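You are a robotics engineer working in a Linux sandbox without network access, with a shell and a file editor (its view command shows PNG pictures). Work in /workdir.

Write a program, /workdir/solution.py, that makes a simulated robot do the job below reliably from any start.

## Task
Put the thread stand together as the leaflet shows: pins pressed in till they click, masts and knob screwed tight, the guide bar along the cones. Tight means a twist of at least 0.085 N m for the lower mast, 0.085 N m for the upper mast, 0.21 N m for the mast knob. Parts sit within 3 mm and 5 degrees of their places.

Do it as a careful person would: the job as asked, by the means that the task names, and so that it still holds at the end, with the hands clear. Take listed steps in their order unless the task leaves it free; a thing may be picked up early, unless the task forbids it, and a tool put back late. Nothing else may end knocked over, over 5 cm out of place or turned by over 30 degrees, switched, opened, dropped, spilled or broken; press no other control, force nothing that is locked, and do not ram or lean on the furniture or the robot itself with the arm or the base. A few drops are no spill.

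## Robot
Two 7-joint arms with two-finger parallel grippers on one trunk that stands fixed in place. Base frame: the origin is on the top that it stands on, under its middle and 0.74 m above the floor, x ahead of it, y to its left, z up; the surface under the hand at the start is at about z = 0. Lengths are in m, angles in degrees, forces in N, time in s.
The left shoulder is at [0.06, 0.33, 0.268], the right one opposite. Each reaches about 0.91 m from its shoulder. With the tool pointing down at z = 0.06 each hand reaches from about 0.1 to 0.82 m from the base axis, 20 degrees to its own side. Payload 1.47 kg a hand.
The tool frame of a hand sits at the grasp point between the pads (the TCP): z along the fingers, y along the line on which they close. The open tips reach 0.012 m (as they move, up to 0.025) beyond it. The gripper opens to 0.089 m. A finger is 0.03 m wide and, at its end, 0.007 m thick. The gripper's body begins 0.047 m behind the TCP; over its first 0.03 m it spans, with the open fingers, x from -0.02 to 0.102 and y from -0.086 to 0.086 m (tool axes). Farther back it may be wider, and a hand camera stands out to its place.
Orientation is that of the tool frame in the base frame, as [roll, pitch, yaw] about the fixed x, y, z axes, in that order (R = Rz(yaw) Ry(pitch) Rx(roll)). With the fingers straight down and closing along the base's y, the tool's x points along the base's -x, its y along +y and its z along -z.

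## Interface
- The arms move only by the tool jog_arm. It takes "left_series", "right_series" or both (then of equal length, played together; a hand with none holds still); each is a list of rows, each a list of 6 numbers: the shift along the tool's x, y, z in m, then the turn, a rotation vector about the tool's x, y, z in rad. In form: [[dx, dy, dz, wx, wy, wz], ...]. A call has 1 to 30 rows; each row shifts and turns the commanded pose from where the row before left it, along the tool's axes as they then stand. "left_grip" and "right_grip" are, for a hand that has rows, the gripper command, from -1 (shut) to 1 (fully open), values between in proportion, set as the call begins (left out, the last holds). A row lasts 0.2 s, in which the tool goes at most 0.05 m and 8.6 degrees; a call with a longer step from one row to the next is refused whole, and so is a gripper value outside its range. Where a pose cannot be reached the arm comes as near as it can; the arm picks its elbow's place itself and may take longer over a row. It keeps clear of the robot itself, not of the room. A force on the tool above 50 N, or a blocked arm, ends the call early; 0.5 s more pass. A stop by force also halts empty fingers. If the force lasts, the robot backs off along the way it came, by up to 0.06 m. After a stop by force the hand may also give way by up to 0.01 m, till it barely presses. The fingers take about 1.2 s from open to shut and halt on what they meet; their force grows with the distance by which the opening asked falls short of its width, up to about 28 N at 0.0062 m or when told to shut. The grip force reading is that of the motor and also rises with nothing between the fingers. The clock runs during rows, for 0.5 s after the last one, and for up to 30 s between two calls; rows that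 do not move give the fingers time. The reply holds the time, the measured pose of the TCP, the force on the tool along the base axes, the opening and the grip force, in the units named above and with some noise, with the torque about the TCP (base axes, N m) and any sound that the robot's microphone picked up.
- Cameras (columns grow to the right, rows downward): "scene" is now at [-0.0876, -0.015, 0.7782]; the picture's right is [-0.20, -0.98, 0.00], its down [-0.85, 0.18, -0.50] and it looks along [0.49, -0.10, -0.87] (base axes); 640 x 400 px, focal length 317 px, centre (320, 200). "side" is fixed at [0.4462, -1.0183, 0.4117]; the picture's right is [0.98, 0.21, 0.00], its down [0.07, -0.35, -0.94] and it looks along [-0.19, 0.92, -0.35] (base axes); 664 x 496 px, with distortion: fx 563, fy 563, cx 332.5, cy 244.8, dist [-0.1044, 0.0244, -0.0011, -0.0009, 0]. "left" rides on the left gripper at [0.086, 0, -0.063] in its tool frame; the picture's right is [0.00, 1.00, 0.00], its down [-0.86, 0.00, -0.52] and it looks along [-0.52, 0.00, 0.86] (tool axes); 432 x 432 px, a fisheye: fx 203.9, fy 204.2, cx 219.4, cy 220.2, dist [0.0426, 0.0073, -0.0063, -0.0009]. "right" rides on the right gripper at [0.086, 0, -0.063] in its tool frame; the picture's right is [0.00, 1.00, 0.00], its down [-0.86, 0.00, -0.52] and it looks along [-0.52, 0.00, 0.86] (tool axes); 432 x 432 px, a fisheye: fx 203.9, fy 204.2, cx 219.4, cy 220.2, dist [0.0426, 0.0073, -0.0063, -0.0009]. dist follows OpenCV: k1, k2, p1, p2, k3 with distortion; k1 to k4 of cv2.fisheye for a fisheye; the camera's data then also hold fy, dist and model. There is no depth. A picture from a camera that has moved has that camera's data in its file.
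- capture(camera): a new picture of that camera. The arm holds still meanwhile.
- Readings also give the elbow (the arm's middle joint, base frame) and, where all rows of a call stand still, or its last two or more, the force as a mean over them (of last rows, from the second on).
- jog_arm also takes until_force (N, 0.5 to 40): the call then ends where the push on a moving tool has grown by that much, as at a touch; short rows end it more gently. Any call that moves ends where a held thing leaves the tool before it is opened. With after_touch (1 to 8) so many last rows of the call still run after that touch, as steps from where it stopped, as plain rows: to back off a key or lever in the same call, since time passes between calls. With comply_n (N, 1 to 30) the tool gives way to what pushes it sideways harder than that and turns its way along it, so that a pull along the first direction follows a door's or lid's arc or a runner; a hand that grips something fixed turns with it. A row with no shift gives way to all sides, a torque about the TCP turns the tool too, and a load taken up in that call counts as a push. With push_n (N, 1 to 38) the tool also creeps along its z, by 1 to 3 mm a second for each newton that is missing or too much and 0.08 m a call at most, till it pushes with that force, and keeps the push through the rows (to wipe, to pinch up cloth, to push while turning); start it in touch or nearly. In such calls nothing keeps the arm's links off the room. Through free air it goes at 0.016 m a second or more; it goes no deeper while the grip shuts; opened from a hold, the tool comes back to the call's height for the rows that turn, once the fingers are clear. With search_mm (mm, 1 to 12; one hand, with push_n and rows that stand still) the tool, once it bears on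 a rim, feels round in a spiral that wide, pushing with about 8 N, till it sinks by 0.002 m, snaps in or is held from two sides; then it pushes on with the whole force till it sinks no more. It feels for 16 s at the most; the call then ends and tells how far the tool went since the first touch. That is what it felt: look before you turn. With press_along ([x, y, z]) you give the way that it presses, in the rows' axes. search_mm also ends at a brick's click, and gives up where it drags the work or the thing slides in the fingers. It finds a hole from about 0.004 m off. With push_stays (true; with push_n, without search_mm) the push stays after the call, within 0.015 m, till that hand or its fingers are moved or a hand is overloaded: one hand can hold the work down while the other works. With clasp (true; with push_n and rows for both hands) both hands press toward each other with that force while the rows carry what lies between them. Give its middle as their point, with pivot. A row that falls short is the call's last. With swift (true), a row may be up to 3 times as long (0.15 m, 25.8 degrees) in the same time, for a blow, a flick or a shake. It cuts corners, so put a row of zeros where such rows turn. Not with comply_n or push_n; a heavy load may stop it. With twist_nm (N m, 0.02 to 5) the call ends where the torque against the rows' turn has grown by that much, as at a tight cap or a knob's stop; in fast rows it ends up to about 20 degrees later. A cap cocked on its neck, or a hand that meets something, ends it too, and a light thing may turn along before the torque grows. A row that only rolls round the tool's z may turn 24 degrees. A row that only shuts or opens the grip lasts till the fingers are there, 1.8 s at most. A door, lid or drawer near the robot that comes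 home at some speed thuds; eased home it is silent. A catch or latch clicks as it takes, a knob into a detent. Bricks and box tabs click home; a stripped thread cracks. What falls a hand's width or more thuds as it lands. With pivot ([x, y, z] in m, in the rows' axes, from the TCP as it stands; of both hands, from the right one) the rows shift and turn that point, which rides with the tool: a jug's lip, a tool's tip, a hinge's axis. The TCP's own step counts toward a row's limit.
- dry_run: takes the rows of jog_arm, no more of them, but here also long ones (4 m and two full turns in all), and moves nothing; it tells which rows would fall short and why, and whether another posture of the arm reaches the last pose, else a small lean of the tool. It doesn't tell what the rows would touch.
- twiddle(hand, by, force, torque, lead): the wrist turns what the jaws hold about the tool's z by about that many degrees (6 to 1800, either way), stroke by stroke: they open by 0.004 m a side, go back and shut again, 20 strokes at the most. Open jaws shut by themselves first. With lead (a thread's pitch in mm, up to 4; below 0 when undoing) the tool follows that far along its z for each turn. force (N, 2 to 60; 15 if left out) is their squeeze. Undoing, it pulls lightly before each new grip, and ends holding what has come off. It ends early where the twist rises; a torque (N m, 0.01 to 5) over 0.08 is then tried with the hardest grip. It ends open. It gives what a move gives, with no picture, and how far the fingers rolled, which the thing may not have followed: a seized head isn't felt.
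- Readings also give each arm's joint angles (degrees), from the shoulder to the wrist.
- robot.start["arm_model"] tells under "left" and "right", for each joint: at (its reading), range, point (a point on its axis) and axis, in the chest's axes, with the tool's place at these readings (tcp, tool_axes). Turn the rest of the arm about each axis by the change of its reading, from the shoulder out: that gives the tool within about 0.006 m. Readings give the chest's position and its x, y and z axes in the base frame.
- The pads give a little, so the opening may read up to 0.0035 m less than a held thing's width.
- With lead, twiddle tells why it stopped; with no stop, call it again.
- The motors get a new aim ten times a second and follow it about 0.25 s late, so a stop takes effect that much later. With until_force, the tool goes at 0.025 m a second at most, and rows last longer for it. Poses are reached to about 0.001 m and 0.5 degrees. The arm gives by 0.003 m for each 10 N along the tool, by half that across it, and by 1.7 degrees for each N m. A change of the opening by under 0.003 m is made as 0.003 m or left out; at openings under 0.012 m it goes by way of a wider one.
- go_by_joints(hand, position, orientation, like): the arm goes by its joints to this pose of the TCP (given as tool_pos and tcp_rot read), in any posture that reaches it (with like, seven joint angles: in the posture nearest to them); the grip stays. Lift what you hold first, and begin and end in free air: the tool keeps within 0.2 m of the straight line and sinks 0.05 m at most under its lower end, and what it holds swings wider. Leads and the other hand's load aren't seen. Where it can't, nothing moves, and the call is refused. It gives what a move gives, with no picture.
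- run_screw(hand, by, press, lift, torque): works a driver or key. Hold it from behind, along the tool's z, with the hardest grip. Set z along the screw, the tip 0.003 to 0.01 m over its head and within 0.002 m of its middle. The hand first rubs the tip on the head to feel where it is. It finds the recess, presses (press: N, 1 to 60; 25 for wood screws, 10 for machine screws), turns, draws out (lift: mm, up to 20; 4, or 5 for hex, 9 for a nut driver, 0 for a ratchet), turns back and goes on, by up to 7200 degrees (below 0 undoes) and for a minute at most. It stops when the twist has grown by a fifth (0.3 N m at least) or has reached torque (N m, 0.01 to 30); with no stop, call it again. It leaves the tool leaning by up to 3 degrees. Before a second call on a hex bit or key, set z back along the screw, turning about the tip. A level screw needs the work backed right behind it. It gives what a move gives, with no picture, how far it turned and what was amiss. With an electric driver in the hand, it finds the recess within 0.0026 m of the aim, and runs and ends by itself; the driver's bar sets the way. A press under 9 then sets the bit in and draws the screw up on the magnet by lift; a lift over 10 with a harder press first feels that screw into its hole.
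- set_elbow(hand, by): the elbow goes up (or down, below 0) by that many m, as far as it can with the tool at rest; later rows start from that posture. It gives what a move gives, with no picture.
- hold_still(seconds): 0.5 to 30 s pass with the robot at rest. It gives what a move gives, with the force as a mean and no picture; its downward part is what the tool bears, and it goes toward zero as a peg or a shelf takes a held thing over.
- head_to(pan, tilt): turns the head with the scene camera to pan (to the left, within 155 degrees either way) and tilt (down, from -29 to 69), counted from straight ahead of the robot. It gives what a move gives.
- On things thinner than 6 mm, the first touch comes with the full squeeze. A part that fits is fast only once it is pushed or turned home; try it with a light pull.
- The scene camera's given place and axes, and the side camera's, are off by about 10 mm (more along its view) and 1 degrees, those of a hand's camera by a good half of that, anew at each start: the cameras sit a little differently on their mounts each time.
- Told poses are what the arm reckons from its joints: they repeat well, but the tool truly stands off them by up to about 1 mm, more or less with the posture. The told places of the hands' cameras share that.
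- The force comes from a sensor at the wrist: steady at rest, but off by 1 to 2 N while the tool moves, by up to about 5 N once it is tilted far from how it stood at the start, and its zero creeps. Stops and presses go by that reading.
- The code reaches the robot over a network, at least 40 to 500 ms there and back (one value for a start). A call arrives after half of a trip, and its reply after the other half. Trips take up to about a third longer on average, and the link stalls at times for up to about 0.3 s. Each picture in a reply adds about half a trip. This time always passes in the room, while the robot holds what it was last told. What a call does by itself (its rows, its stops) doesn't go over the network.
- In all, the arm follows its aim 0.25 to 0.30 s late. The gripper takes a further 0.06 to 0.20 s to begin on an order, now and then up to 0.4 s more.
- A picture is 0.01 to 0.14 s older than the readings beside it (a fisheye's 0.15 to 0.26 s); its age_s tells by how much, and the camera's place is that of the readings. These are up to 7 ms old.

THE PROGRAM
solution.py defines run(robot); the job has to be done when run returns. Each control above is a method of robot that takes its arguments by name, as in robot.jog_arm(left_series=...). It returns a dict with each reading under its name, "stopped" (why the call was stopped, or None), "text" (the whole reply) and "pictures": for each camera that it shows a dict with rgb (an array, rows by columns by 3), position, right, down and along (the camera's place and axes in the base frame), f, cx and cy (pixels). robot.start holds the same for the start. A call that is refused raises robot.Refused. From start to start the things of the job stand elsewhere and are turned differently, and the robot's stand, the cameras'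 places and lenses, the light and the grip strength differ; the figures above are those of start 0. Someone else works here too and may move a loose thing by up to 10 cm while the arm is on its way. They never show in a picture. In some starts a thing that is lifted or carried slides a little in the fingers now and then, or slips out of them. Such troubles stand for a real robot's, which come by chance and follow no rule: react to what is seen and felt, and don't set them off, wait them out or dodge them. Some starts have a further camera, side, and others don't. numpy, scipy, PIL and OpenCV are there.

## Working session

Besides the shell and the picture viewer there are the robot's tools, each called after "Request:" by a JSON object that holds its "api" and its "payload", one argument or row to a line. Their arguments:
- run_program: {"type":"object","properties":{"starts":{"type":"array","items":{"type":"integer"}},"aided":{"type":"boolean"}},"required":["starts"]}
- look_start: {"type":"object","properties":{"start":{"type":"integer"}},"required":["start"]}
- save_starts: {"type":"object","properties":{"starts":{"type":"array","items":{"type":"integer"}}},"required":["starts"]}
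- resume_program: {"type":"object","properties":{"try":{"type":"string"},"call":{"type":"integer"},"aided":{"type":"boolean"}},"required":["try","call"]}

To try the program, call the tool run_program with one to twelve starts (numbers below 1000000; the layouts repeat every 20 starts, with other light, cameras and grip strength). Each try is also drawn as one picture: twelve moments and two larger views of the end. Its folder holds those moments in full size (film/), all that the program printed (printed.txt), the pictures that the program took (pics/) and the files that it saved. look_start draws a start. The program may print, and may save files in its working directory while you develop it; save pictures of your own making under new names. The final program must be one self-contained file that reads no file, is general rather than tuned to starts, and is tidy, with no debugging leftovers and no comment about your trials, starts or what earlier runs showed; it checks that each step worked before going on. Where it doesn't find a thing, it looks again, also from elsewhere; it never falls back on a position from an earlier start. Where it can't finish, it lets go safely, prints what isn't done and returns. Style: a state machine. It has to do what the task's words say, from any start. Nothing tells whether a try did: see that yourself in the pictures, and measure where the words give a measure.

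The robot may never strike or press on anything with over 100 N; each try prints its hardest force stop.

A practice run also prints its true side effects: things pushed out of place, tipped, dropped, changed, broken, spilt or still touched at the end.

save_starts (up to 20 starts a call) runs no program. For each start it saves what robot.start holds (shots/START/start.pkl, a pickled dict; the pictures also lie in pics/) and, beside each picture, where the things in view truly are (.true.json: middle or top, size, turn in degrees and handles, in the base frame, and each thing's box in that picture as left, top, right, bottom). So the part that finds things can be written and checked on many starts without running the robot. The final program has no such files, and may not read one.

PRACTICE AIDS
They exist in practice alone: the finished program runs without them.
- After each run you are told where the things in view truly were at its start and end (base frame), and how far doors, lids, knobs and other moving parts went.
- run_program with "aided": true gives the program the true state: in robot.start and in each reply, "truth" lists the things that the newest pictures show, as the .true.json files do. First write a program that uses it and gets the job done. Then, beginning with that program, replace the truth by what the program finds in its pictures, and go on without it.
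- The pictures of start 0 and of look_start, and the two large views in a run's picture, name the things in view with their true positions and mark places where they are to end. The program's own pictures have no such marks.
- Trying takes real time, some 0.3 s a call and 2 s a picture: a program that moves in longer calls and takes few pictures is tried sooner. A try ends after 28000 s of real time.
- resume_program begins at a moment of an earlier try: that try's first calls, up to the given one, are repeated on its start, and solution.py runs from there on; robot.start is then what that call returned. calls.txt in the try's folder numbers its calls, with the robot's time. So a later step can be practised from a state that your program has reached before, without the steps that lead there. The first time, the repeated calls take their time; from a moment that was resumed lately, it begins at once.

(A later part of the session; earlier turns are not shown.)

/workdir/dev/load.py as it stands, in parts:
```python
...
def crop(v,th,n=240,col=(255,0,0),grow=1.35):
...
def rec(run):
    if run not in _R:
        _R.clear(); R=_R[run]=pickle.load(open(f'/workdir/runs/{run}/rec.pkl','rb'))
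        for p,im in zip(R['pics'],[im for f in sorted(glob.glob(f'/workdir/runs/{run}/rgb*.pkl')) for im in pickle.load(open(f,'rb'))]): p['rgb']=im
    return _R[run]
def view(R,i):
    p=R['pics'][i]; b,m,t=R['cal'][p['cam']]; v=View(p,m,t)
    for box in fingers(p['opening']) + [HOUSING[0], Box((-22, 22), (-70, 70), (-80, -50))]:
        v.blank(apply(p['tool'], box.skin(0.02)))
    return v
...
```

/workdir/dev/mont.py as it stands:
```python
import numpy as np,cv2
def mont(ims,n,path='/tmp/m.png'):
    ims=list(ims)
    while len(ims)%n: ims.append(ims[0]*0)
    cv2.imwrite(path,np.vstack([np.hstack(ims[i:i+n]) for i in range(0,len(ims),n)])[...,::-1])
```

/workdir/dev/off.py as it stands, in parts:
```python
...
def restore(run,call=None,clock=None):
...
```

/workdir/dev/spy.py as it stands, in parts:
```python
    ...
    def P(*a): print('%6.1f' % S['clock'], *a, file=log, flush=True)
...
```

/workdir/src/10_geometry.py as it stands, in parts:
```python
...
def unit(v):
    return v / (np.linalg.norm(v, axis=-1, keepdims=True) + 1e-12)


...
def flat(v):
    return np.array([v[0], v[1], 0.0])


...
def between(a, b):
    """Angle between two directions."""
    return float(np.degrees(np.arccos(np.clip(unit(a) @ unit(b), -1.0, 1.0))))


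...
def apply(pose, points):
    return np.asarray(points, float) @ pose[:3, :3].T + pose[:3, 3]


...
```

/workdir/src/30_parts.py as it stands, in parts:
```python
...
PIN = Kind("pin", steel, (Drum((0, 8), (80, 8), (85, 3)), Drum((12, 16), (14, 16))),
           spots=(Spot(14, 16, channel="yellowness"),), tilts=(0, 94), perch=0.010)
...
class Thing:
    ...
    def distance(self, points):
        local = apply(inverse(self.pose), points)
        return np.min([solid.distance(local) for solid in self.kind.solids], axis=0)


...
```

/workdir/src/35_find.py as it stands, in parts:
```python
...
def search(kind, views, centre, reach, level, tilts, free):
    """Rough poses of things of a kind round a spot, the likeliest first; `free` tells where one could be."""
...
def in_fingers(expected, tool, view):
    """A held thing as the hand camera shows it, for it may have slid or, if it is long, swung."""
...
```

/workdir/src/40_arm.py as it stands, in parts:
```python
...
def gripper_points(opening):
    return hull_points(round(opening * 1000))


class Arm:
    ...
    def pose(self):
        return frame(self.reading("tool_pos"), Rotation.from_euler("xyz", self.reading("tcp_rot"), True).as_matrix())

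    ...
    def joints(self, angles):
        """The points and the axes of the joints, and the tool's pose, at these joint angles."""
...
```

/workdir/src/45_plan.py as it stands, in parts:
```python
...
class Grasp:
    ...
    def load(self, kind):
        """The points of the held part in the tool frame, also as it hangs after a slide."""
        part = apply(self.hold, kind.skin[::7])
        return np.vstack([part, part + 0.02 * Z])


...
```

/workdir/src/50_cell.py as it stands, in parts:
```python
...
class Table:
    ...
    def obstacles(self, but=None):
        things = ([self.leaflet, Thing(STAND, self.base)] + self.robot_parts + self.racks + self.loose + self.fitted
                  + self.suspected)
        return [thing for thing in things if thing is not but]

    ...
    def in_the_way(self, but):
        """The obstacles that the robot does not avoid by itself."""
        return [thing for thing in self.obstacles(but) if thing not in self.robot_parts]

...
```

```bash
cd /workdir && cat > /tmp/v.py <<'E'
import sys,re
run=sys.argv[1]; t0,t1=float(sys.argv[2]),float(sys.argv[3]); st=''
for l in open(f'/workdir/runs/{run}/log.txt'):
    try: t=float(l[:7].split()[0])
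    except: continue
    m=re.search(r'^\s*[\d.]+ ([A-Z_]{3,}) ',l)
    if m: st=m.group(1)
    if not t0<=t<=t1: continue
    keep=any(w in l for w in ('SETBACK','found','plan ','DROPPED')) or st in ('FIT','SET_DOWN') and ('force=' in l or 'mm=' in l) or st=='PICK' and 'grip=-1' in l
    if keep:
        l=re.sub(r'\s+',' ',l); l=re.sub(r"q7 \S+|series=\d+|'stopped': |row \d+ \(\w+\): |[{}']|, or is held from two sides",'',l); l=re.sub(r'-> \[[^\]]*\]','',l); print(st[:4],re.sub(r'\s+',' ',l)[:170])
E
python /tmp/v.py 044_start45 0 2000
```

```text
PLAN  100.7 plan left lean 0 slant 0 roll 8->6 w 8.0 cost 0.00 cpu 0.3 
PICK  142.2 jog l grip=-1.0 F [-0.2, -0.3, 0.2] w 0.0081 
PICK  152.4 jog l grip=-1.0 F [0.0, -0.5, 0.1] w 0.0 foot 136.9 
PICK  152.4 DROPPED 
FIND  188.9 found pin 0.55 at [270.6, 9.9, 22.0] tilt 80 ERR [0.6, -1.1, 1.0] truetilt 79 
PLAN  203.3 ASIDE plan right lean 90 slant 10 roll 36->50 w 8.0 cost 13.07 cpu 4.0 
PICK  218.7 jog r grip=-1.0 F [0.2, 0.0, 0.0] w 0.0081 
SET_  227.7 jog r force=3.0 F [0.5, 0.7, -0.2] w 0.0077 touch foot 14.8 
FIND  242.7 found pin 0.67 at [145.8, 3.1, 6.5] tilt 93 ERR [-0.2, -1.9, 0.5] truetilt 93 
PLAN  256.5 plan right lean 35 slant 58 roll 48->-62 w 8.0 cost 2.29 cpu 0.4 
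PICK  270.4 jog r grip=-1.0 F [-0.5, 0.1, 0.1] w 0.0081 
FIT  282.1 jog r force=2.0 F [-0.3, 0.2, 1.0] w 0.0081 touch foot 20.6 
FIT  299.4 jog r mm=4 n=15 along=3 F [-0.3, 0.8, 5.2] w 0.0081 the right to: [-0.0012, -0.0003, -0.0037] foot 16.6 
FIT  299.4 SETBACK the pin does not go in 
FIT  324.3 jog r force=2.0 F [-0.5, 0.2, 0.9] w 0.0081 touch foot 20.3 
FIT  341.6 jog r mm=7 n=15 along=3 F [-2.0, 0.2, 7.8] w 0.0081 the right to: [-0.0058, 0.0006, -0.0039] foot 16.3 
FIT  341.6 SETBACK the pin does not go in 
SET_  353.2 jog r force=3.0 F [-0.3, -0.1, 0.9] w 0.0081 touch foot 8.5 
FIND  369.1 found pin 0.66 at [150.6, -2.2, 6.3] tilt 93 ERR [0.6, -1.2, 0.3] truetilt 93 
PLAN  382.7 plan right lean 50 slant 43 roll 46->-75 w 8.0 cost 1.84 cpu 0.6 
PICK  395.8 jog r grip=-1.0 F [-0.7, 0.2, 0.1] w 0.0081 
FIT  407.8 jog r force=2.0 F [-0.6, 0.7, 0.8] w 0.0081 touch foot 19.9 
FIT  424.0 jog r mm=7 n=15 along=3 F [-0.8, 1.1, 0.6] w 0.0081 it sank and bears again, the right to: [-0.0019, -0.0033, -0.0131] foot 9.0 
PLAN  431.8 plan left lean 0 slant 0 roll 21->21 w 8.0 cost 0.00 cpu 0.1 
PICK  446.0 jog l grip=-1.0 F [1.4, 1.4, 0.1] w 0.0081 
PLAN  463.4 plan left lean 0 slant 0 roll 2->-5 w 8.0 cost 0.00 cpu 0.4 
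PICK  474.9 jog l grip=-1.0 F [-0.3, -0.3, 0.2] w 0.0081 
PICK  485.3 jog l grip=-1.0 F [0.0, -0.4, -0.1] w 0.0 foot 136.0 
PICK  485.3 DROPPED 
FIND  522.1 found pin 0.53 at [287.1, -35.9, 27.2] tilt 95 ERR [0.1, -0.9, 1.2] truetilt 93 
PLAN  536.6 ASIDE plan right lean 120 slant 25 roll -4->-61 w 16.0 cost 13.56 cpu 30.2 
PICK  577.2 jog r grip=-1.0 F [0.4, 0.2, 0.1] w 0.0155 
SET_  586.4 jog r force=3.0 F [0.2, -0.1, 0.3] w 0.0155 touch foot 9.9 
FIND  601.0 found pin 0.57 at [134.0, -136.7, 7.1] tilt 95 ERR [0.0, -0.7, 1.1] truetilt 93 
PLAN  601.0 plan right lean 35 slant 60 roll -78->-70 w 8.0 cost 2.39 cpu 0.3 
PICK  622.6 jog r grip=-1.0 F [0.3, -1.3, -0.6] w 0.0081 
CARR  626.4 SETBACK the right arm fell short 
REPL  631.1 plan right lean 35 slant 60 roll -78->-42 w 8.0 cost 2.39 cpu 0.0 
FIT  640.7 jog r force=2.0 F [0.3, -0.2, 0.0] w 0.0081 touch foot 18.3 
FIT  646.0 jog r mm=4 n=15 along=3 F [-0.3, 0.0, 0.7] w 0.0081 it sank and bears again, the right to: [0.0006, 0.0006, -0.0074] foot 13.2 
FIT  646.0 SETBACK the pin does not go in 
FIT  671.1 jog r force=2.0 F [-0.4, 0.3, 0.6] w 0.0081 touch foot 17.7 
FIT  688.4 jog r mm=7 n=15 along=3 F [0.0, -1.0, 5.8] w 0.0081 the right to: [-0.006, 0.001, -0.0037] foot 13.8 
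FIT  688.4 SETBACK the pin does not go in 
SET_  700.9 jog r force=3.0 F [-0.3, -0.6, 0.5] w 0.0081 touch foot 8.5 
FIND  716.6 found pin 0.58 at [131.6, -136.7, 6.4] tilt 94 ERR [-0.4, -0.7, 0.4] truetilt 93 
PLAN  736.0 plan right lean 35 slant 59 roll -79->-39 w 8.0 cost 2.38 cpu 0.6 
PICK  750.9 jog r grip=-1.0 F [0.3, -1.0, -0.5] w 0.0081 
FIT  763.2 jog r force=2.0 F [-0.4, 0.0, -0.8] w 0.0081 touch foot 18.0 
FIT  769.6 jog r mm=7 n=15 along=3 F [-0.6, -0.3, 0.0] w 0.0081 it sank and bears again, the right to: [-0.0001, -0.0004, -0.0069] foot 13.6 
FIT  769.6 SETBACK the pin does not go in 
FIT  794.6 jog r force=2.0 F [-0.4, 0.1, 0.5] w 0.0081 touch foot 17.9 
FIT  811.8 jog r mm=7 n=15 along=3 F [-0.3, 1.8, 7.0] w 0.0081 the right to: [-0.0012, -0.0044, -0.0029] foot 14.9 
FIT  811.8 SETBACK the pin does not go in 
SET_  823.8 jog r force=3.0 F [-0.4, -0.7, 0.3] w 0.0081 touch foot 7.8 
FIND  839.3 found pin 0.61 at [129.7, -137.4, 7.4] tilt 95 ERR [-0.3, -0.4, 1.4] truetilt 93 
PLAN  858.2 plan left lean 62 slant 33 roll -97->-82 w 8.0 cost 1.37 cpu 0.5 
PICK  874.7 jog l grip=-1.0 F [-0.3, -0.1, 0.3] w 0.0081 
FIT  886.5 jog l force=2.0 F [-0.2, -0.5, 0.8] w 0.0081 touch foot 18.0 
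FIT  893.2 jog l mm=7 n=15 along=3 F [-0.1, 0.3, 1.1] w 0.0081 it sank and bears again, the left too: [-0.0009, -0.0014, -0.0086] foot 12.3 
PLAN  895.9 plan left lean 0 slant 0 roll 25->25 w 8.0 cost 0.00 cpu 0.1 
PICK  908.1 jog l grip=-1.0 F [1.5, 1.6, 0.4] w 0.0081 
PLAN  928.7 plan left lean 0 slant 0 roll -10->-2 w 8.0 cost 0.00 cpu 0.4 
PICK  939.4 jog l grip=-1.0 F [-0.3, -0.2, 0.4] w 0.0081 
FIT  949.7 jog l force=2.0 F [-0.5, 0.6, 0.4] w 0.0081 touch foot 17.7 
FIT  961.5 jog l mm=4 n=15 along=3 F [-0.3, 0.0, 0.5] w 0.0081 it sank and bears again, the left too: [-0.0003, 0.0006, -0.0065], heard: snap foot 7.6 
FIT  962.6 jog l force=3.0 F [-0.3, 0.0, 0.3] w 0.0081 touch foot 7.6 
```

```bash
cd /workdir && for s in 61 43 48 49; do echo == $s; python /tmp/v.py 044_start$s 0 2000 | grep -v "w 0.0 foot" | awk '/plan/{l=$0} /^FIT/{ if (l !~ /lean 0 /) { if (l!=p) print l; p=l; print } }' | sed 's/jog . //; s/n=15 along=3//; s/w 0.00[0-9]*//; s/cost.*//' | cut -c1-140; done; python - <<'E'
import pickle
R=pickle.load(open('/workdir/runs/044_start45/rec.pkl','rb'))
p=[p for p in R['pics'] if p['state']=='carry'][0]
print([t for t in p['truth'] if t['name']=='cone pin'][0])
E
```

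```text
== 61
PLAN  307.0 plan right lean 35 slant 58 roll 42->-53 w 8.0 
FIT  336.2 force=2.0 F [-0.5, -0.7, 0.6]  touch foot 18.6 
FIT  341.8 mm=4  F [-1.1, -1.4, 1.4]  it sank and bears again, the right to: [0.0005, 0.0005, -0.007] foot 13.2 
FIT  341.8 SETBACK the pin does not go in 
FIT  366.1 force=2.0 F [-0.6, -0.4, 0.6]  touch foot 19.4 
FIT  383.3 mm=7  F [-1.6, -1.1, 8.4]  the right to: [-0.0047, -0.0013, -0.0037] foot 16.0 
FIT  383.3 SETBACK the pin does not go in 
PLAN  429.7 plan left lean 76 slant 16 roll 18->-77 w 8.0 
FIT  453.7 force=2.0 F [-0.5, -0.2, 0.3]  touch foot 18.2 
FIT  471.1 mm=7  F [2.3, 3.3, 5.7]  the left too: [-0.0017, -0.003, -0.008] foot 9.4 
== 43
PLAN  311.9 plan right lean 76 slant 18 roll 68->74 w 8.0 
FIT  337.8 force=2.0 F [-0.7, -2.6, 1.5]  touch foot 21.9 
FIT  347.8 mm=4  F [1.8, 2.1, 8.6]  the right to: [0.0033, -0.0107, -0.0021] foot 18.7 
FIT  347.8 SETBACK the pin does not go in 
REPL  375.2 plan right lean 76 slant 18 roll 67->-98 w 8.0 
FIT  389.8 force=2.0 F [-1.0, -0.3, -0.1]  foot 16.9 
FIT  396.1 mm=7  F [-0.3, -0.5, 1.3]  it sank and bears again, the right to: [-0.0019, 0.0002, -0.0067] foot 6.8 
PLAN  583.3 plan left lean 35 slant 59 roll -49->86 w 8.0 
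FIT  611.7 force=2.0 F [0.0, -0.1, 0.5]  touch foot 19.1 
FIT  629.2 mm=4  F [1.2, -0.4, 6.3]  the left too: [0.0032, -0.0019, -0.0083] foot 10.2 
== 48
PLAN  258.3 plan right lean 35 slant 59 roll 45->16 w 8.0 
FIT  294.9 force=2.0 F [0.3, 0.1, 0.5]  touch foot 22.1 
FIT  312.3 mm=4  F [2.2, -0.6, 5.1]  the right to: [-0.0037, 0.0019, -0.003] foot 19.1 
FIT  312.3 SETBACK the pin does not go in 
FIT  339.4 force=2.0 F [0.4, 0.0, 0.2]  touch foot 23.3 
FIT  356.8 mm=7  F [2.1, 0.1, 5.6]  the right to: [-0.0025, 0.0046, -0.0032] foot 20.1 
FIT  356.8 SETBACK the pin does not go in 
PLAN  407.4 plan right lean 35 slant 59 roll 47->20 w 8.0 
FIT  441.7 force=2.0 F [0.3, 0.1, 0.2]  touch foot 21.5 
FIT  459.1 mm=7  F [-1.0, 0.1, 2.3]  the right to: [0.0036, -0.0041, -0.0063] foot 15.2 
PLAN  668.6 plan right lean 62 slant 31 roll -48->62 w 8.0 
FIT  694.3 force=2.0 F [-0.4, -0.2, 0.4]  touch foot 17.7 
FIT  698.9 mm=4  F [0.0, 0.5, 0.5]  it sank and bears again, the right to: [-0.0002, -0.0003, -0.006] foot 13.0 
FIT  698.9 SETBACK the pin does not go in 
FIT  727.0 force=2.0 F [0.2, 0.0, 0.3]  touch foot 20.1 
FIT  744.5 mm=7  F [0.6, -0.8, 6.8]  the right to: [-0.0049, 0.0039, -0.0031] foot 17.1 
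FIT  744.5 SETBACK the pin does not go in 
PLAN  776.4 plan right lean 62 slant 32 roll -47->59 w 8.0 
FIT  814.3 force=2.0 F [-0.1, 0.0, 1.1]  foot 18.0 
FIT  820.3 mm=7  F [0.3, 0.8, 0.0]  it sank and bears again, the right to: [0.0, 0.0005, -0.0081] foot 12.6 
FIT  820.3 SETBACK the pin does not go in 
== 49
PLAN  376.8 plan right lean 35 slant 61 roll -53->-93 w 8.0 
FIT  405.2 force=2.0 F [0.1, 0.2, -0.1]  touch foot 18.9 
FIT  408.5 mm=4  F [-0.5, 0.2, -1.3]  it sank and bears again, the right to: [-0.0004, 0.001, -0.0058] foot 11.8 
PLAN  635.0 plan left lean 35 slant 57 roll -71->65 w 8.0 
FIT  663.2 force=2.0 F [0.2, -0.4, -1.9]  touch foot 19.3 
FIT  670.1 mm=4  F [0.6, -0.5, -0.6]  it sank and bears again, the left too: [-0.0015, 0.0002, -0.0077] foot 14.0 
FIT  670.1 SETBACK the pin does not go in 
{'name': 'cone pin', 'centre': [0.368, 0.213, 0.053], 'size': [0.016, 0.016, 0.085], 'yaw': -87.0, 'tilt': 0, 'foot_top_z': [0.01, 0.095]}
```

```bash
cd /workdir && sed -n 1,40p dev/load.py && cat > /tmp/h.py <<'E'
exec(open('/workdir/dev/load.py').read())
for s in (45,61,48,43,49):
    R=rec('044_start%d'%s)
    for i,p in enumerate(R['pics']):
        if p['state']!='carry' or 'pin' not in p['step']: continue
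        lean=between(p['hold'][:3,2],-Z)
        if lean<25: continue
        exp=Thing(PIN,p['tool']@p['hold']); v=view(R,i); seen=in_fingers(exp,p['tool'],v)
        c=[t for t in p['truth'] if t['name']=='cone pin']; t=min(c,key=lambda t:np.linalg.norm(exp.centre-t['centre']))
        ax=unit(flat(p['tool'][:3,2])); F=np.array([ax,np.cross(Z,ax),Z])
        print(s,'%4.0f'%p['clock'],i,'lean %.0f'%(lean*np.sign(p['hold'][0,2])),'true-exp',np.round(F@(t['centre']-exp.centre)*1000,1),'tilt',t['tilt'],'| seen %.2f'%seen.score,'centre',np.round(F@(seen.centre-exp.centre)*1000,1),'foot',np.round(F@(seen.pose[:3,3]-exp.pose[:3,3])*1000,1),'tilt %.1f'%seen.tilt)
E
python /tmp/h.py 2>&1 | cut -c1-170
```

```text
import glob,pickle,sys,json,time
sys.path.insert(0,'/workdir/dev')
from mont import mont
for _f in sorted(glob.glob('/workdir/src/*.py')): exec(compile(open(_f).read(),_f,'exec'))
np.set_printoptions(precision=2,suppress=True,linewidth=200)
def truths(n):
    T={}
    for f in glob.glob(f'/workdir/shots/{n%20}/pics/*.true.json'):
        d=json.load(open(f)); d=d if isinstance(d,list) else d.get('things',d.get('truth',[]))
        for t in d: T[(t['name'],tuple(t['centre']))]=t
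    return list(T.values())
def dots(im,px,col,scale):
    for q in px:
        if np.all(np.abs(q)<5000): cv2.circle(im,tuple(((q+.5)*scale-.5).round().astype(int).tolist()),1,col,-1)
def big(v,scale): return cv2.resize(np.clip(v.raw,0,255).astype(np.uint8),None,fx=scale,fy=scale,interpolation=cv2.INTER_CUBIC)
def draw(im,v,th,scale,col=(255,0,0)):
    p,t,c=outline(th,v); dots(im,v.project(apply(th.pose,p)),col,scale)
    for h in facing_spots(th,v): dots(im,v.project(apply(th.pose,h[1])),(0,255,255),scale)
def crop(v,th,n=240,col=(255,0,0),grow=1.35):
    c=th.centre; look=unit(c-v.eye); side=unit(np.cross(look,Z)); up=np.cross(side,look); half=th.kind.size*grow
    g=np.linspace(-half,half,n); G=c+g[None,:,None]*side-g[:,None,None]*up; px=v.project(G)
    im=np.clip(sample(v.raw,px)*(0.6+0.4*sample(v.clear,px))[...,None],0,255).astype(np.uint8)
    def put(P,col):
        d=apply(th.pose,P)-v.eye; d=d/(d@look)[:,None]*np.linalg.norm(c-v.eye)
        dots(im,np.c_[d@side+half,half-d@up]/(2*half)*(n-1),col,1)
    put(outline(th,v)[0],col)
    for h in facing_spots(th,v): put(h[1],(0,255,255))
    return im
NAMES={'cone pin':[PIN],'cone holder':[HOLDER],'stand pincushion':[CUSHION],'lower mast':[LOWER_MAST],'upper mast':[UPPER_MAST],'quilting thread cone':list(CONES),'guide bar':[BAR],'mast knob':[KNOB]}
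def survey_views(st,C):
    P=pickle.load(open(f'/workdir/runs/012_start{st}/pics.pkl','rb')); V=[]
    for p in P[:16]:
        v=View(p,*C[st,p['cam']][1:]); v.clear[340:]=0; v.clear[250:,:150]=0; v.clear[250:,285:]=0; V.append(v)
    return V,P
_R={}
def rec(run):
    if run not in _R:
        _R.clear(); R=_R[run]=pickle.load(open(f'/workdir/runs/{run}/rec.pkl','rb'))
        for p,im in zip(R['pics'],[im for f in sorted(glob.glob(f'/workdir/runs/{run}/rgb*.pkl')) for im in pickle.load(open(f,'rb'))]): p['rgb']=im
    return _R[run]
45  279 32 lean -35 true-exp [-0.7 -0.2 -0.8] tilt 1 | seen 0.87 centre [ 0.5 -0.2 -0.7] foot [ 0.7 -0.2 -0.7] tilt 0.2
45  321 36 lean -34 true-exp [-1.9  0.3  3.5] tilt 1 | seen 0.74 centre [-0.5  0.1  3.5] foot [0.1 0.2 3.5] tilt 1.2
45  404 42 lean -50 true-exp [-1.   0.4 -1.6] tilt 1 | seen 0.42 centre [ 1.3  0.3 -1.8] foot [ 1.4  0.4 -1.8] tilt 0.1
45  637 57 lean -35 true-exp [ 0.3 -0.1 -0.8] tilt 2 | seen 0.97 centre [ 0.9  0.  -0.1] foot [ 1.6  0.  -0.1] tilt 1.1
45  667 61 lean -34 true-exp [-3.3 -0.1  0.1] tilt 6 | seen 0.94 centre [-0.2 -0.4 -2.3] foot [-0.6 -0.4 -2.3] tilt 0.5
45  760 67 lean -35 true-exp [ 0.3 -0.2 -0.3] tilt 2 | seen 0.98 centre [ 0.6 -0.4  0.5] foot [ 1.2 -0.4  0.5] tilt 1.0
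45  791 71 lean -34 true-exp [-3.8  0.7 -0.7] tilt 8 | seen 0.94 centre [-0.4 -0.3 -2.4] foot [-0.8 -0.4 -2.4] tilt 0.6
45  883 77 lean 62 true-exp [ 1.1 -0.6 -0.8] tilt 1 | seen 0.52 centre [ 0.3 -0.2 -0.7] foot [ 0.6 -0.1 -0.7] tilt 0.2
61  333 36 lean -35 true-exp [ 0.2 -0.  -0.9] tilt 0 | seen 0.93 centre [ 0.2 -0.   0.2] foot [ 0.5 -0.   0.2] tilt 0.3
61  363 40 lean -34 true-exp [-1.7  0.7 -0.7] tilt 7 | seen 0.92 centre [-1.6  0.5 -0.8] foot [-2.1  0.6 -0.8] tilt 0.4
61  450 46 lean 76 true-exp [ 0.2  0.5 -0.3] tilt 1 | seen 0.94 centre [ 0.6 -0.1 -0.5] foot [ 0.5 -0.1 -0.5] tilt 0.1
48  291 30 lean -35 true-exp [ 0.6  0.4 -0.9] tilt 2 | seen 0.74 centre [-0.2  0.2  1. ] foot [-0.1  0.3  1. ] tilt 0.2
48  336 34 lean -35 true-exp [ 1.9 -0.3  0.7] tilt 4 | seen 0.66 centre [ 0.7 -0.1  3.9] foot [ 0.9 -0.1  3.9] tilt 0.2
48  438 43 lean -35 true-exp [ 0.9 -0.7 -2.1] tilt 4 | seen 0.85 centre [ 0.8 -0.  -0.2] foot [ 1.4 -0.1 -0.2] tilt 0.9
48  690 58 lean 62 true-exp [0.9 0.1 0.2] tilt 1 | seen 0.60 centre [ 1.1 -0.  -0.4] foot [ 1.5 -0.  -0.4] tilt 0.4
48  723 62 lean 62 true-exp [-0.2  0.8  0.6] tilt 3 | seen 0.56 centre [ 1.  -0.1  0.5] foot [ 0.1 -0.1  0.5] tilt 1.3
48  810 68 lean 62 true-exp [-0.4  0.3 -0.2] tilt 0 | seen 0.60 centre [ 0.1  0.1 -0.3] foot [ 0.1  0.1 -0.3] tilt 0.2
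43  334 36 lean 76 true-exp [ 1.1  0.5 -0.1] tilt 0 | seen 0.74 centre [ 1.5  0.3 -0.4] foot [ 1.9  0.3 -0.4] tilt 0.5
43  386 40 lean 76 true-exp [-2.2  0.5  1.3] tilt 8 | seen 0.47 centre [ 0.   0.1 -5.7] foot [-0.1  0.1 -5.7] tilt 0.2
43  608 55 lean -35 true-exp [-0.5 -0.3 -2.4] tilt 1 | seen 0.86 centre [ 0.5  0.2 -1.3] foot [ 1.1  0.2 -1.3] tilt 1.1
49  402 42 lean -35 true-exp [ 0.4 -0.9  0.5] tilt 1 | seen 0.97 centre [ 0.6 -0.3  0.2] foot [ 1.3 -0.4  0.2] tilt 1.1
49  660 61 lean -35 true-exp [ 1.7  0.1 -1. ] tilt 2 | seen 0.69 centre [ 0.4 -0.5  0.5] foot [ 0.8 -0.6  0.5] tilt 0.5
```

```bash
cd /workdir && f() { python /tmp/v.py 044_start$1 $2 $3 | grep -v "w 0.0 foot" | grep -v "^FIT" | sed 's/jog . //; s/cpu.*//' | cut -c1-150; }; echo 66; f 66 100 2000; echo 49; f 49 100 2000 | grep -v "lean 0 sl"
```

```text
66
PLAN  102.3 plan left lean 0 slant 0 roll -46->-39 w 8.0 cost 0.00 
PICK  146.2 grip=-1.0 F [0.0, -0.1, 0.3] w 0.0081 
PICK  157.6 DROPPED 
FIND  197.2 found pin 0.45 at [363.5, -18.9, 11.3] tilt 84 ERR [1.5, -0.9, 5.3] truetilt 93 
PLAN  197.2 ASIDE plan left lean 76 slant 8 roll 52->-71 w 15.2 cost 13.76 
PICK  219.4 grip=-1.0 F [0.1, -0.1, 0.3] w 0.0 
PICK  222.4 SETBACK the fingers did not close on the part 
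FIND  238.3 found pin 0.45 at [362.3, -19.0, 9.9] tilt 86 ERR [0.3, -1.0, 3.9] truetilt 93 
PLAN  238.3 ASIDE plan left lean 76 slant 18 roll 50->-71 w 16.0 cost 15.30 
PICK  261.4 grip=-1.0 F [0.4, -0.5, 2.2] w 0.0 
PICK  264.3 SETBACK the fingers did not close on the part 
FIND  701.8 found pin 0.40 at [478.2, -256.2, 13.0] tilt 93 ERR [116.2, -237.2, 7.0] truetilt 93 
PLAN  701.8 ASIDE plan right lean 76 slant 34 roll 77->97 w 16.0 cost 17.15 
PICK  731.0 grip=-1.0 F [-1.2, 0.1, -0.4] w 0.0 
PICK  734.0 SETBACK the fingers did not close on the part 
49
PICK  144.0 grip=-1.0 F [-0.2, -0.2, 0.5] w 0.008 
PICK  154.2 DROPPED 
FIND  191.1 found pin 0.47 at [273.3, 203.4, 12.1] tilt 89 ERR [-0.7, 1.4, 0.1] truetilt 90 
PLAN  191.1 SETBACK there is no way to take the pin 
FIND  213.7 found pin 0.49 at [273.5, 203.7, 13.1] tilt 92 ERR [-0.5, 1.7, 1.1] truetilt 90 
PLAN  229.7 SETBACK there is no way to take the pin 
FIND  246.6 found pin 0.47 at [273.4, 202.3, 15.8] tilt 96 ERR [-0.6, 0.3, 3.8] truetilt 90 
PLAN  258.7 ASIDE plan right lean 76 slant 25 roll -9->-19 w 14.6 cost 15.57 
PICK  276.1 grip=-1.0 F [-0.2, 0.3, 0.3] w 0.0 
PICK  278.8 SETBACK the fingers did not close on the part 
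FIND  305.0 found pin 0.47 at [275.6, 201.5, 13.9] tilt 95 ERR [-0.4, 0.5, 1.9] truetilt 90 
PLAN  316.3 ASIDE plan left lean 120 slant 25 roll 102->-71 w 8.0 cost 0.94 
PICK  331.6 grip=-1.0 F [-0.9, -0.8, 0.0] w 0.008 
SET_  346.4 force=3.0 F [0.1, -0.9, -0.3] w 0.008 touch foot 9.6 
FIND  361.2 found pin 0.63 at [118.4, -81.6, 7.9] tilt 96 ERR [-0.6, -0.6, 1.9] truetilt 93 
PLAN  376.8 plan right lean 35 slant 61 roll -53->-93 w 8.0 cost 2.39 
PICK  393.0 grip=-1.0 F [-0.5, 0.7, 0.4] w 0.008 
PICK  432.9 grip=-1.0 F [-2.9, -2.7, 0.3] w 0.008 
PICK  458.2 grip=-1.0 F [-0.6, -0.4, -0.1] w 0.008 
PICK  468.8 DROPPED 
FIND  503.1 found pin 0.50 at [316.4, 74.9, 25.2] tilt 98 ERR [1.4, -0.1, 0.2] truetilt 96 
PLAN  516.5 ASIDE plan right lean 76 slant 22 roll -100->-53 w 15.9 cost 13.12 
PICK  547.4 grip=-1.0 F [-0.2, 0.3, 0.1] w 0.008 
PICK  550.0 SETBACK the fingers did not close on the part 
FIND  572.1 found pin 0.48 at [316.8, 74.8, 25.1] tilt 98 ERR [1.8, -0.2, 0.1] truetilt 96 
PLAN  572.1 ASIDE plan left lean 76 slant 22 roll 7->108 w 8.0 cost 13.58 
PICK  595.6 grip=-1.0 F [-0.6, 0.7, 0.1] w 0.0077 
SET_  605.6 force=3.0 F [-0.2, 0.5, 0.3] w 0.0077 touch foot 10.4 
FIND  619.6 found pin 0.54 at [120.2, -80.0, 7.2] tilt 92 ERR [0.2, 1.0, 1.2] truetilt 93 
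PLAN  635.0 plan left lean 35 slant 57 roll -71->65 w 8.0 cost 2.08 
PICK  650.9 grip=-1.0 F [0.8, -0.5, -1.0] w 0.008 
FIND  704.2 found pin 0.48 at [213.9, 31.6, 51.3] tilt 1 ERR [1.9, 1.6, -5.7] truetilt 4 
PICK  729.1 grip=-1.0 F [0.0, 0.8, 0.7] w 0.0147 
PICK  731.8 SETBACK the fingers did not close on the part 
FIND  747.9 found pin 0.49 at [213.1, 29.6, 58.3] tilt 2 ERR [0.1, -0.4, 1.3] truetilt 3 
PICK  776.9 grip=-1.0 F [0.5, 1.3, 0.3] w 0.008 
PICK  808.0 grip=-1.0 F [-0.8, -0.1, 0.2] w 0.008 
PICK  837.8 grip=-1.0 F [-0.3, -0.6, 0.0] w 0.0157 
PICK  847.9 DROPPED 
FIND  895.6 found lower mast 0.57 at [289.3, -111.8, 29.6] tilt 97 ERR [0.3, -0.8, -0.4] truetilt 96 
PLAN  895.6 plan right lean 90 slant 7 roll -126->34 w 6.0 cost 12.72 
PICK  922.1 grip=-1.0 F [0.6, 0.8, 0.3] w 0.0061 
CARR  927.9 SETBACK stopped in row 16 (right hand): the held thing left the tool; the commanded pose is now the measured one 
FIND 1258.2 found lower mast 0.41 at [237.7, -459.8, 8.8] tilt 89 ERR [-128.3, -312.8, 0.8] truetilt 90 
```

```bash
cd /workdir && f() { python /tmp/v.py 044_start$1 $2 $3 | grep -v "w 0.0 foot" | grep -v "^FIT" | sed 's/jog . //; s/cpu.*//' | cut -c1-150; }; echo 61; f 61 100 2000; awk '$1>330 && $1<380' runs/044_start43/log.txt | grep -v "pic " | cut -c1-230
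```

```text
61
PLAN  100.8 plan left lean 0 slant 0 roll -18->-15 w 8.0 cost 0.00 
PICK  142.7 grip=-1.0 F [-0.1, 0.1, 0.1] w 0.008 
PICK  153.4 DROPPED 
FIND  188.9 found pin 0.53 at [255.9, -28.0, 24.5] tilt 91 ERR [-0.1, -0.0, 0.5] truetilt 90 
PLAN  202.6 ASIDE plan right lean 90 slant 1 roll 16->43 w 8.0 cost 13.33 
PICK  220.2 grip=-1.0 F [-0.1, -0.9, 7.9] w 0.0 
PICK  223.2 SETBACK the fingers did not close on the part 
FIND  238.2 found pin 0.56 at [259.9, -28.3, 24.2] tilt 90 ERR [-0.1, -0.3, 0.2] truetilt 90 
PLAN  252.0 ASIDE plan right lean 90 slant 0 roll 15->43 w 8.0 cost 13.33 
PICK  268.8 grip=-1.0 F [0.1, -0.2, 0.5] w 0.0076 
SET_  278.1 force=3.0 F [0.2, 0.0, 0.2] w 0.0071 touch foot 11.5 
FIND  293.2 found pin 0.61 at [121.7, 63.1, 6.5] tilt 93 ERR [-0.3, -0.9, 0.5] truetilt 93 
PLAN  307.0 plan right lean 35 slant 58 roll 42->-53 w 8.0 cost 2.31 
PICK  322.4 grip=-1.0 F [-0.7, -0.8, 0.5] w 0.008 
SET_  396.9 force=3.0 F [-0.1, -1.1, 1.8] w 0.008 touch foot 11.6 
FIND  413.0 found pin 0.60 at [123.5, 60.1, 7.0] tilt 92 ERR [-0.5, -0.9, 1.0] truetilt 93 
PLAN  429.7 plan left lean 76 slant 16 roll 18->-77 w 8.0 cost 0.90 
PICK  441.9 grip=-1.0 F [-0.1, 0.0, 0.4] w 0.008 
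PLAN  482.0 plan left lean 0 slant 0 roll -60->-60 w 8.0 cost 0.00 
PICK  495.4 grip=-1.0 F [2.2, -1.4, 0.1] w 0.008 
PLAN  512.7 plan left lean 0 slant 0 roll 65->65 w 8.0 cost 0.00 
PICK  519.0 SETBACK the part is not where it was 
FIND  533.6 found pin 0.65 at [381.1, 140.5, 52.5] tilt 0 ERR [0.1, 0.5, -0.5] truetilt 0 
PLAN  533.6 plan left lean 0 slant 0 roll 1->5 w 8.0 cost 0.00 
PICK  553.5 grip=-1.0 F [0.3, -0.2, 0.2] w 0.008 
PICK  564.0 DROPPED 
FIND  598.2 found pin 0.61 at [381.8, 205.1, 52.5] tilt 0 ERR [-0.2, 1.1, -0.5] truetilt 0 
PLAN  598.2 plan left lean 0 slant 0 roll -83->-10 w 8.0 cost 0.00 
PICK  620.1 grip=-1.0 F [-0.2, 0.2, 0.4] w 0.008 
PLAN  663.0 plan right lean 20 slant 20 roll -29->-109 w 8.0 cost 0.50 
PICK  670.3 SETBACK the part is not where it was 
FIND  716.3 found pin 0.58 at [335.3, 38.2, 12.3] tilt 90 ERR [0.3, 2.2, 0.3] truetilt 90 
PLAN  732.4 ASIDE plan right lean 62 slant 28 roll 29->24 w 16.0 cost 13.83 
PICK  763.3 grip=-1.0 F [0.5, 0.0, 0.6] w 0.0155 
SET_  773.8 force=3.0 F [0.0, -0.5, 0.8] w 0.0155 touch foot 17.5 
FIND 1120.8 found pin 0.42 at [298.7, -422.8, 14.5] tilt 93 ERR [0.7, 1.2, 0.5] truetilt 93 
 333.9 FIT left pin call 146
 337.8     jog r force=2.0 series=12 -> [274.6, -37.8, 66.2] F [-0.7, -2.6, 1.5] w 0.0081 q7 -133.8 {'stopped': 'row 12 (right): touch'} foot 21.9
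 347.8     jog r mm=4 n=15 along=3 series=5 -> [277.6, -48.3, 62.6] F [1.8, 2.1, 8.6] w 0.0081 q7 -135.0 {'the right to': '[0.0033, -0.0107, -0.0021]'} foot 18.7
 347.8   SETBACK the pin does not go in
 347.8 RECOVER left pin call 148
 350.1     jog r force=10.0 series=7 -> [276.3, -49.9, 74.8] F [-1.3, -0.2, -0.4] w 0.0081 q7 -133.7  foot 30.7
 350.1 LOCATE left pin call 149
 365.4   base [284.2, -105.9] 84.25
 365.4 CARRY left pin call 158
 373.0     jog r series=30 -> [273.8, -37.8, 146.7] F [-1.0, -0.1, 0.1] w 0.0081 q7 -77.4 {'stopped': 'row 30 (right): the arm was blocked (forearm on something outside)', 'the right fo': ''} foot 102.5
 373.0   SETBACK stopped in row 30 (right hand): the arm was blocked (forearm on something outside); the commanded pose is now the measured one
 373.0 RECOVER left pin call 159
 375.2     jog r force=10.0 series=7 -> [273.5, -37.8, 162.3] F [-1.2, -0.2, -0.4] w 0.0081 q7 -75.9  foot 118.1
 375.2 REPLAN left pin call 160
 375.2   plan right lean 76 slant 18 roll 67->-98 w 8.0 cost 1.00 cpu 0.2
 375.2 CARRY left pin call 161
```

```bash
cd /workdir && ls runs/044_start49/film runs/044_start43/film | tr '\n' ' '; cat > /tmp/k.py <<'E'
exec(open('/workdir/dev/load.py').read())
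R=rec('044_start49'); P=R['pics']; idx=[i for i,p in enumerate(P) if 880<p['clock']<1000][:8]
print([(i,round(P[i]['clock']),P[i]['state']) for i in idx])
ims=[cv2.resize(P[i]['rgb'],(320,320)) for i in idx]
cv2.imwrite('/tmp/m.png',np.vstack([np.hstack(ims[:4]),np.hstack(ims[4:8])])[...,::-1])
last={}
for p in P:
    for t in p['truth'] or []:
        if t['name'] in('guide bar','upper mast','lower mast','cone board'):
            if t['name'] not in last or np.linalg.norm(np.subtract(t['centre'],last[t['name']]))>.004: print(round(p['clock']),t['name'],t['centre'],t['tilt'])
            last[t['name']]=t['centre']
E
python /tmp/k.py; awk '$1>918 && $1<945' runs/044_start49/log.txt | grep -v "pic " | cut -c1-200
```

```text
runs/044_start43/film: 00_0s.png 01_39s.png 02_63s.png 03_105s.png 04_166s.png 05_235s.png 06_296s.png 07_419s.png 08_522s.png 09_743s.png 10_886s.png 11_988s.png  runs/044_start49/film: 00_0s.png 01_36s.png 02_80s.png 03_131s.png 04_201s.png 05_288s.png 06_409s.png 07_572s.png 08_788s.png 09_928s.png 10_1090s.png 11_1272s.png [(77, 886, 'find'), (78, 891, 'find'), (79, 896, 'find'), (80, 917, 'pick'), (81, 935, 'find'), (82, 940, 'find'), (83, 944, 'find'), (84, 954, 'find')]
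16 guide bar [0.229, -0.26, 0.022] 0
16 lower mast [0.289, -0.168, 0.067] 0
16 upper mast [0.308, -0.337, 0.06] 0
39 cone board [0.316, -0.25, 0.011] 0
855 lower mast [0.289, -0.111, 0.03] 96
935 guide bar [0.246, -0.417, 0.004] 0
935 lower mast [0.366, -0.147, 0.008] 90
935 upper mast [0.353, -0.177, 0.107] 27
935 cone board [0.328, -0.09, 0.064] 21
 920.6     jog r force=6.0 series=8 -> [288.3, -171.8, 36.3] F [-0.3, 1.2, 0.2] w 0.0237 q7 81.7  
 922.1     jog r series=1 grip=-1.0 -> [288.4, -171.9, 36.2] F [0.6, 0.8, 0.3] w 0.0061 q7 81.6  
 924.1     jog r force=10.0 series=7 -> [288.3, -171.5, 51.1] F [0.2, 0.5, -4.0] w 0.0061 q7 82.7  foot 51.8
 924.1 CARRY lower mast call 414
 927.9     jog r series=30 -> [290.7, -85.2, 208.1] F [0.0, 0.9, 0.3] w 0.0 q7 -0.6 {'stopped': 'row 16 (right): the held thing left the tool'} foot 212.7
 927.9   SETBACK stopped in row 16 (right hand): the held thing left the tool; the commanded pose is now the measured one
 927.9 RECOVER lower mast call 415
 929.4     jog r series=1 grip=-0.46 -> [290.6, -85.2, 207.8] F [-0.2, 0.7, 0.3] w 0.024 q7 -0.7  foot 212.6
 930.8 FIND lower mast call 417
 944.1    fit: lower mast 0.03 at [294.6, 39.2, 78.4] tilt 0 ERR [-71.4, 186.2, 70.4] truetilt 90 moved [0.0, 0.1, -0.6] 
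```

View /tmp/m.png

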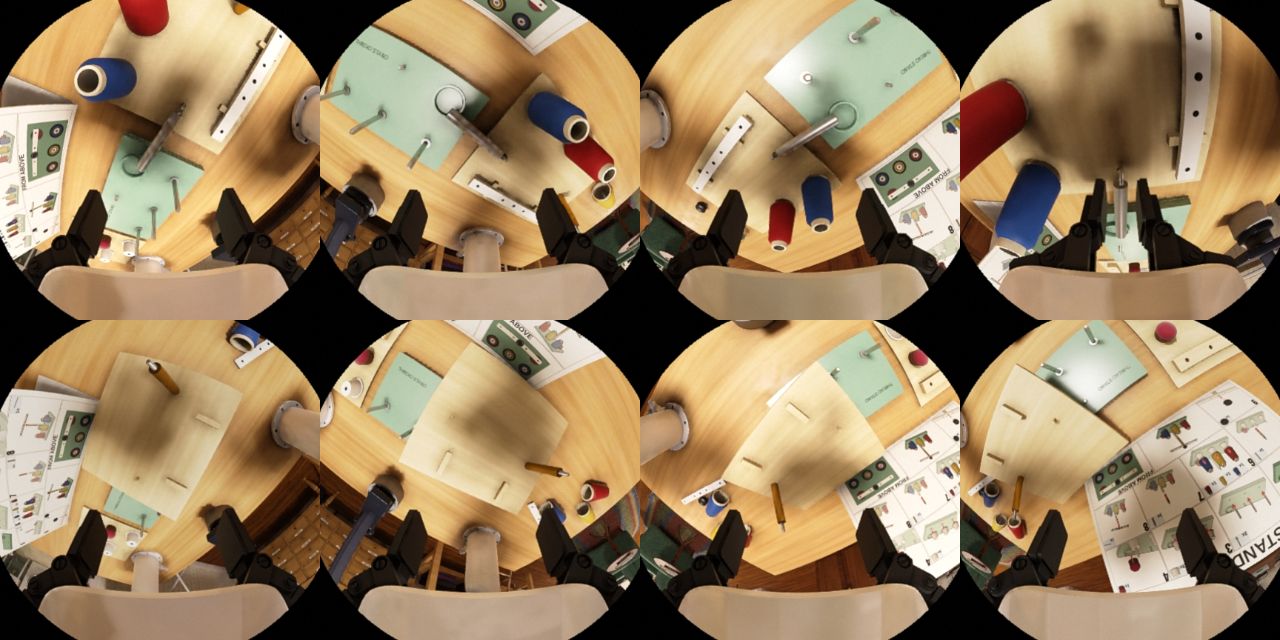

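```bash
cd /workdir; cat > /tmp/k.py <<'E'
exec(open('/workdir/dev/load.py').read())
R=rec('044_start66'); P=R['pics']; k=[i for i,p in enumerate(P) if 197<p['clock']<220 and p['state']=='pick'][0]
th=Thing(PIN,P[k]['part']); ims=[crop(view(R,i),th,300) for i in range(k-3,k+1)]
R=rec('044_start43'); P=R['pics']; idx=[i for i,p in enumerate(P) if 320<p['clock']<390]
ims2=[cv2.resize(P[i]['rgb'],(300,300)) for i in idx[1:5]]
cv2.imwrite('/tmp/m.png',np.vstack([np.hstack(ims),np.hstack(ims2)])[...,::-1])
exec(open('/workdir/dev/off.py').read())
for run,t in (('044_start43',337.8),('044_start43',347.8),('044_start43',373.0)):
    job,R=restore(run,clock=t); a=job.table.arms[0]
    q=min(R['joints'],key=lambda j:abs(j[0]-t))[2]; pts,ax,tool=a.joints(np.array(q))
    print(q); print(' elbow',pts[3],'p4',pts[4],'p5',pts[5],'tcp',tool[:3,3],'z',tool[:3,2])
    fa=np.array([*np.linspace(pts[3],pts[4],10),pts[4]+.03*ax[5],pts[4]-.03*ax[5]])
    print('  ',[(o.kind.name,round(1000*o.distance(fa).min()),round(1000*o.distance(apply(tool,gripper_points(.008))).min())) for o in job.table.obstacles() if o.distance(fa).min()<.13])
E
python /tmp/k.py
```

```text
[-49.2, 57.4, 62.4, 141.8, 23.8, 46.8, -133.8]
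 elbow [ 0.27 -0.5   0.41] p4 [ 0.37 -0.25  0.18] p5 [ 0.37 -0.25  0.18] tcp [ 0.28 -0.04  0.07] z [-0.6   0.76 -0.25]
   [('blue cone', 116, 57), ('lower mast', 92, 100)]
[-51.1, 58.1, 61.5, 142.0, 22.7, 47.6, -135.0]
 elbow [ 0.26 -0.5   0.4 ] p4 [ 0.37 -0.26  0.17] p5 [ 0.37 -0.26  0.17] tcp [ 0.28 -0.05  0.06] z [-0.59  0.77 -0.24]
   [('blue cone', 102, 46), ('lower mast', 85, 93)]
[-71.2, 100.7, 78.0, 144.5, -34.8, 56.0, -77.4]
 elbow [ 0.2  -0.58  0.2 ] p4 [ 0.37 -0.27  0.19] p5 [ 0.37 -0.27  0.19] tcp [ 0.27 -0.04  0.15] z [-0.6   0.76 -0.25]
   [('blue cone', 100, 92), ('upper mast', 89, 234), ('lower mast', 89, 108)]
```

View /tmp/m.png

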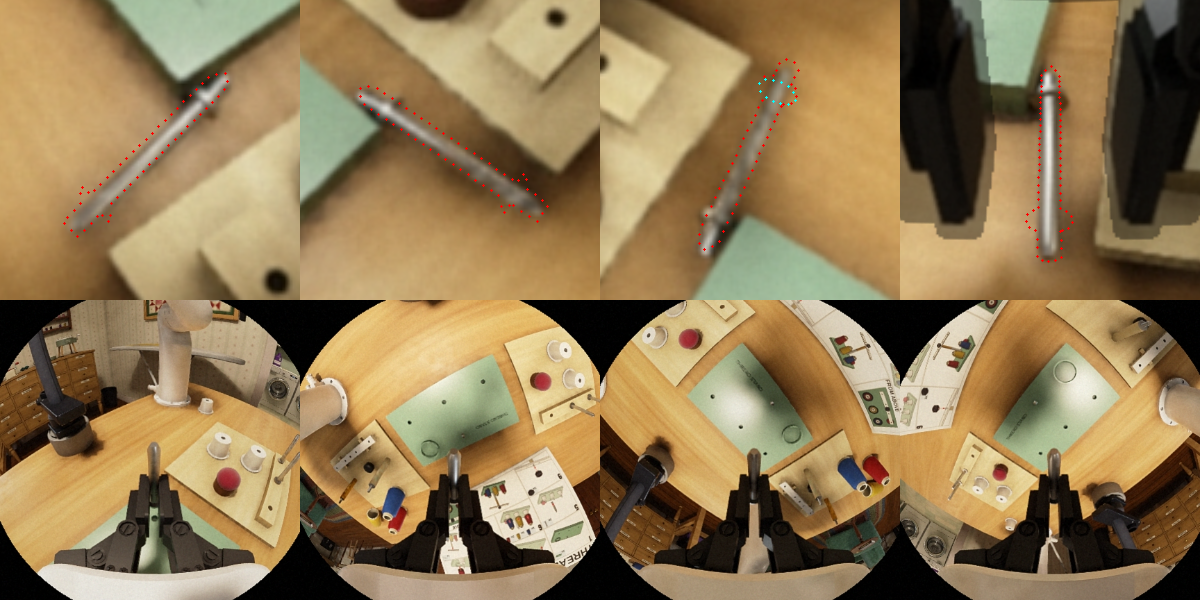

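```bash
cd /workdir && sed -n '/^def search/,/^def in_fingers/p' src/35_find.py | head -90; cat > /tmp/k.py <<'E'
exec(open('/workdir/dev/off.py').read())
import re
t74=[float(l.split()[0]) for l in open('/workdir/runs/043_start74/log.txt') if 'blocked' in l][0]
for run,t in (('044_start43',337.8),('044_start43',347.8),('044_start43',373.0),('043_start74',t74)):
    job,R=restore(run,clock=t); a=job.table.arms[0]
    q=min(R['joints'],key=lambda j:abs(j[0]-t))[2]; pts,ax,tool=a.joints(np.array(q))
    corner=pts[4]+ax[4]*((pts[3]-pts[4])@ax[4]); print('elbow',pts[3],'corner',corner,'p4',pts[4],'p6',pts[6],'ax5',ax[5])
    for o in job.table.in_the_way(None):
        d=o.distance(np.linspace(corner,pts[4],10)); e=o.distance(np.array([pts[4]+.03*ax[5],pts[4]-.03*ax[5]]))
        if min(d.min(),e.min())<.12: print('   ',o.kind.name,(1000*d).round(),(1000*e).round(),'hand',round(1000*o.distance(apply(tool,gripper_points(.008))).min()))
E
python /tmp/k.py
```

```text
def search(kind, views, centre, reach, level, tilts, free):
    """Rough poses of things of a kind round a spot, the likeliest first; `free` tells where one could be."""
    for tilt in tilts:
        yaws = range(0, 360 if tilt else 180, 6 if kind.thin or not kind.round else 15)
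        rotations = [turn(Z, yaw) @ turn(Y, tilt) for yaw in ([0] if kind.round and tilt % 180 == 0 else yaws)]
        rough = hunches(kind, views, centre, reach, rotations, level, 0.002 if kind.thin and not tilt else 0.004)
        yield from distinct(list(filter(free, rough[:400])), 0.012 if kind.thin else 0.02, 40)[:16 if kind.thin else 9]


def spot_flat(kind, views, centre, reach, rotations):
    """The likeliest place of a big thing on the table, or None."""
    rough = distinct(hunches(kind, views, centre, reach, rotations, kind.corners[:, 2].min(), kind.size / 32), 0.02)
    fitted = [refine(thing, views, [0.015, 0.015, 0, 0, 0, 4], reaches=(12, 8, 5, 3)) for thing in rough[:8]]
    return max((thing for thing in fitted if thing.score > 0.5), key=lambda thing: thing.score, default=None)


def turns(pose, most, tilt=0):
    """Rotations that differ from a pose's by up to `most` about the vertical."""
    return [pose[:3, :3] @ turn(Z, yaw) @ turn(X, tilt) for yaw in range(-most, most + 1, 5)]


def in_fingers(expected, tool, view):
elbow [ 0.27 -0.5   0.41] corner [ 0.34 -0.5   0.41] p4 [ 0.37 -0.25  0.18] p6 [ 0.36 -0.15  0.1 ] ax5 [0.44 0.57 0.69]
    blue cone [322. 289. 257. 227. 200. 175. 153. 139. 134. 139.] [165. 116.] hand 57
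    lower mast [345. 309. 275. 241. 209. 179. 153. 132. 120. 119.] [147.  92.] hand 100
elbow [ 0.26 -0.5   0.4 ] corner [ 0.34 -0.51  0.4 ] p4 [ 0.37 -0.26  0.17] p6 [ 0.37 -0.16  0.1 ] ax5 [0.46 0.56 0.69]
    blue cone [321. 288. 255. 224. 195. 169. 146. 129. 121. 126.] [151. 102.] hand 46
    lower mast [346. 310. 275. 241. 208. 177. 150. 127. 113. 111.] [139.  85.] hand 93
elbow [ 0.2  -0.58  0.2 ] corner [ 0.27 -0.6   0.18] p4 [ 0.37 -0.27  0.19] p6 [ 0.36 -0.15  0.18] ax5 [-0.32  0.06  0.95]
    blue cone [245. 210. 177. 145. 118.  97.  88.  90. 104. 127.] [150. 108.] hand 92
    upper mast [140. 112.  92.  84.  92. 113. 141. 172. 206. 241.] [250. 236.] hand 234
    lower mast [294. 259. 225. 191. 159. 131. 108.  96.  98. 112.] [126. 105.] hand 108
elbow [ 0.23 -0.35  0.51] corner [ 0.3  -0.33  0.53] p4 [ 0.34 -0.23  0.2 ] p6 [ 0.33 -0.15  0.11] ax5 [0.85 0.46 0.25]
```

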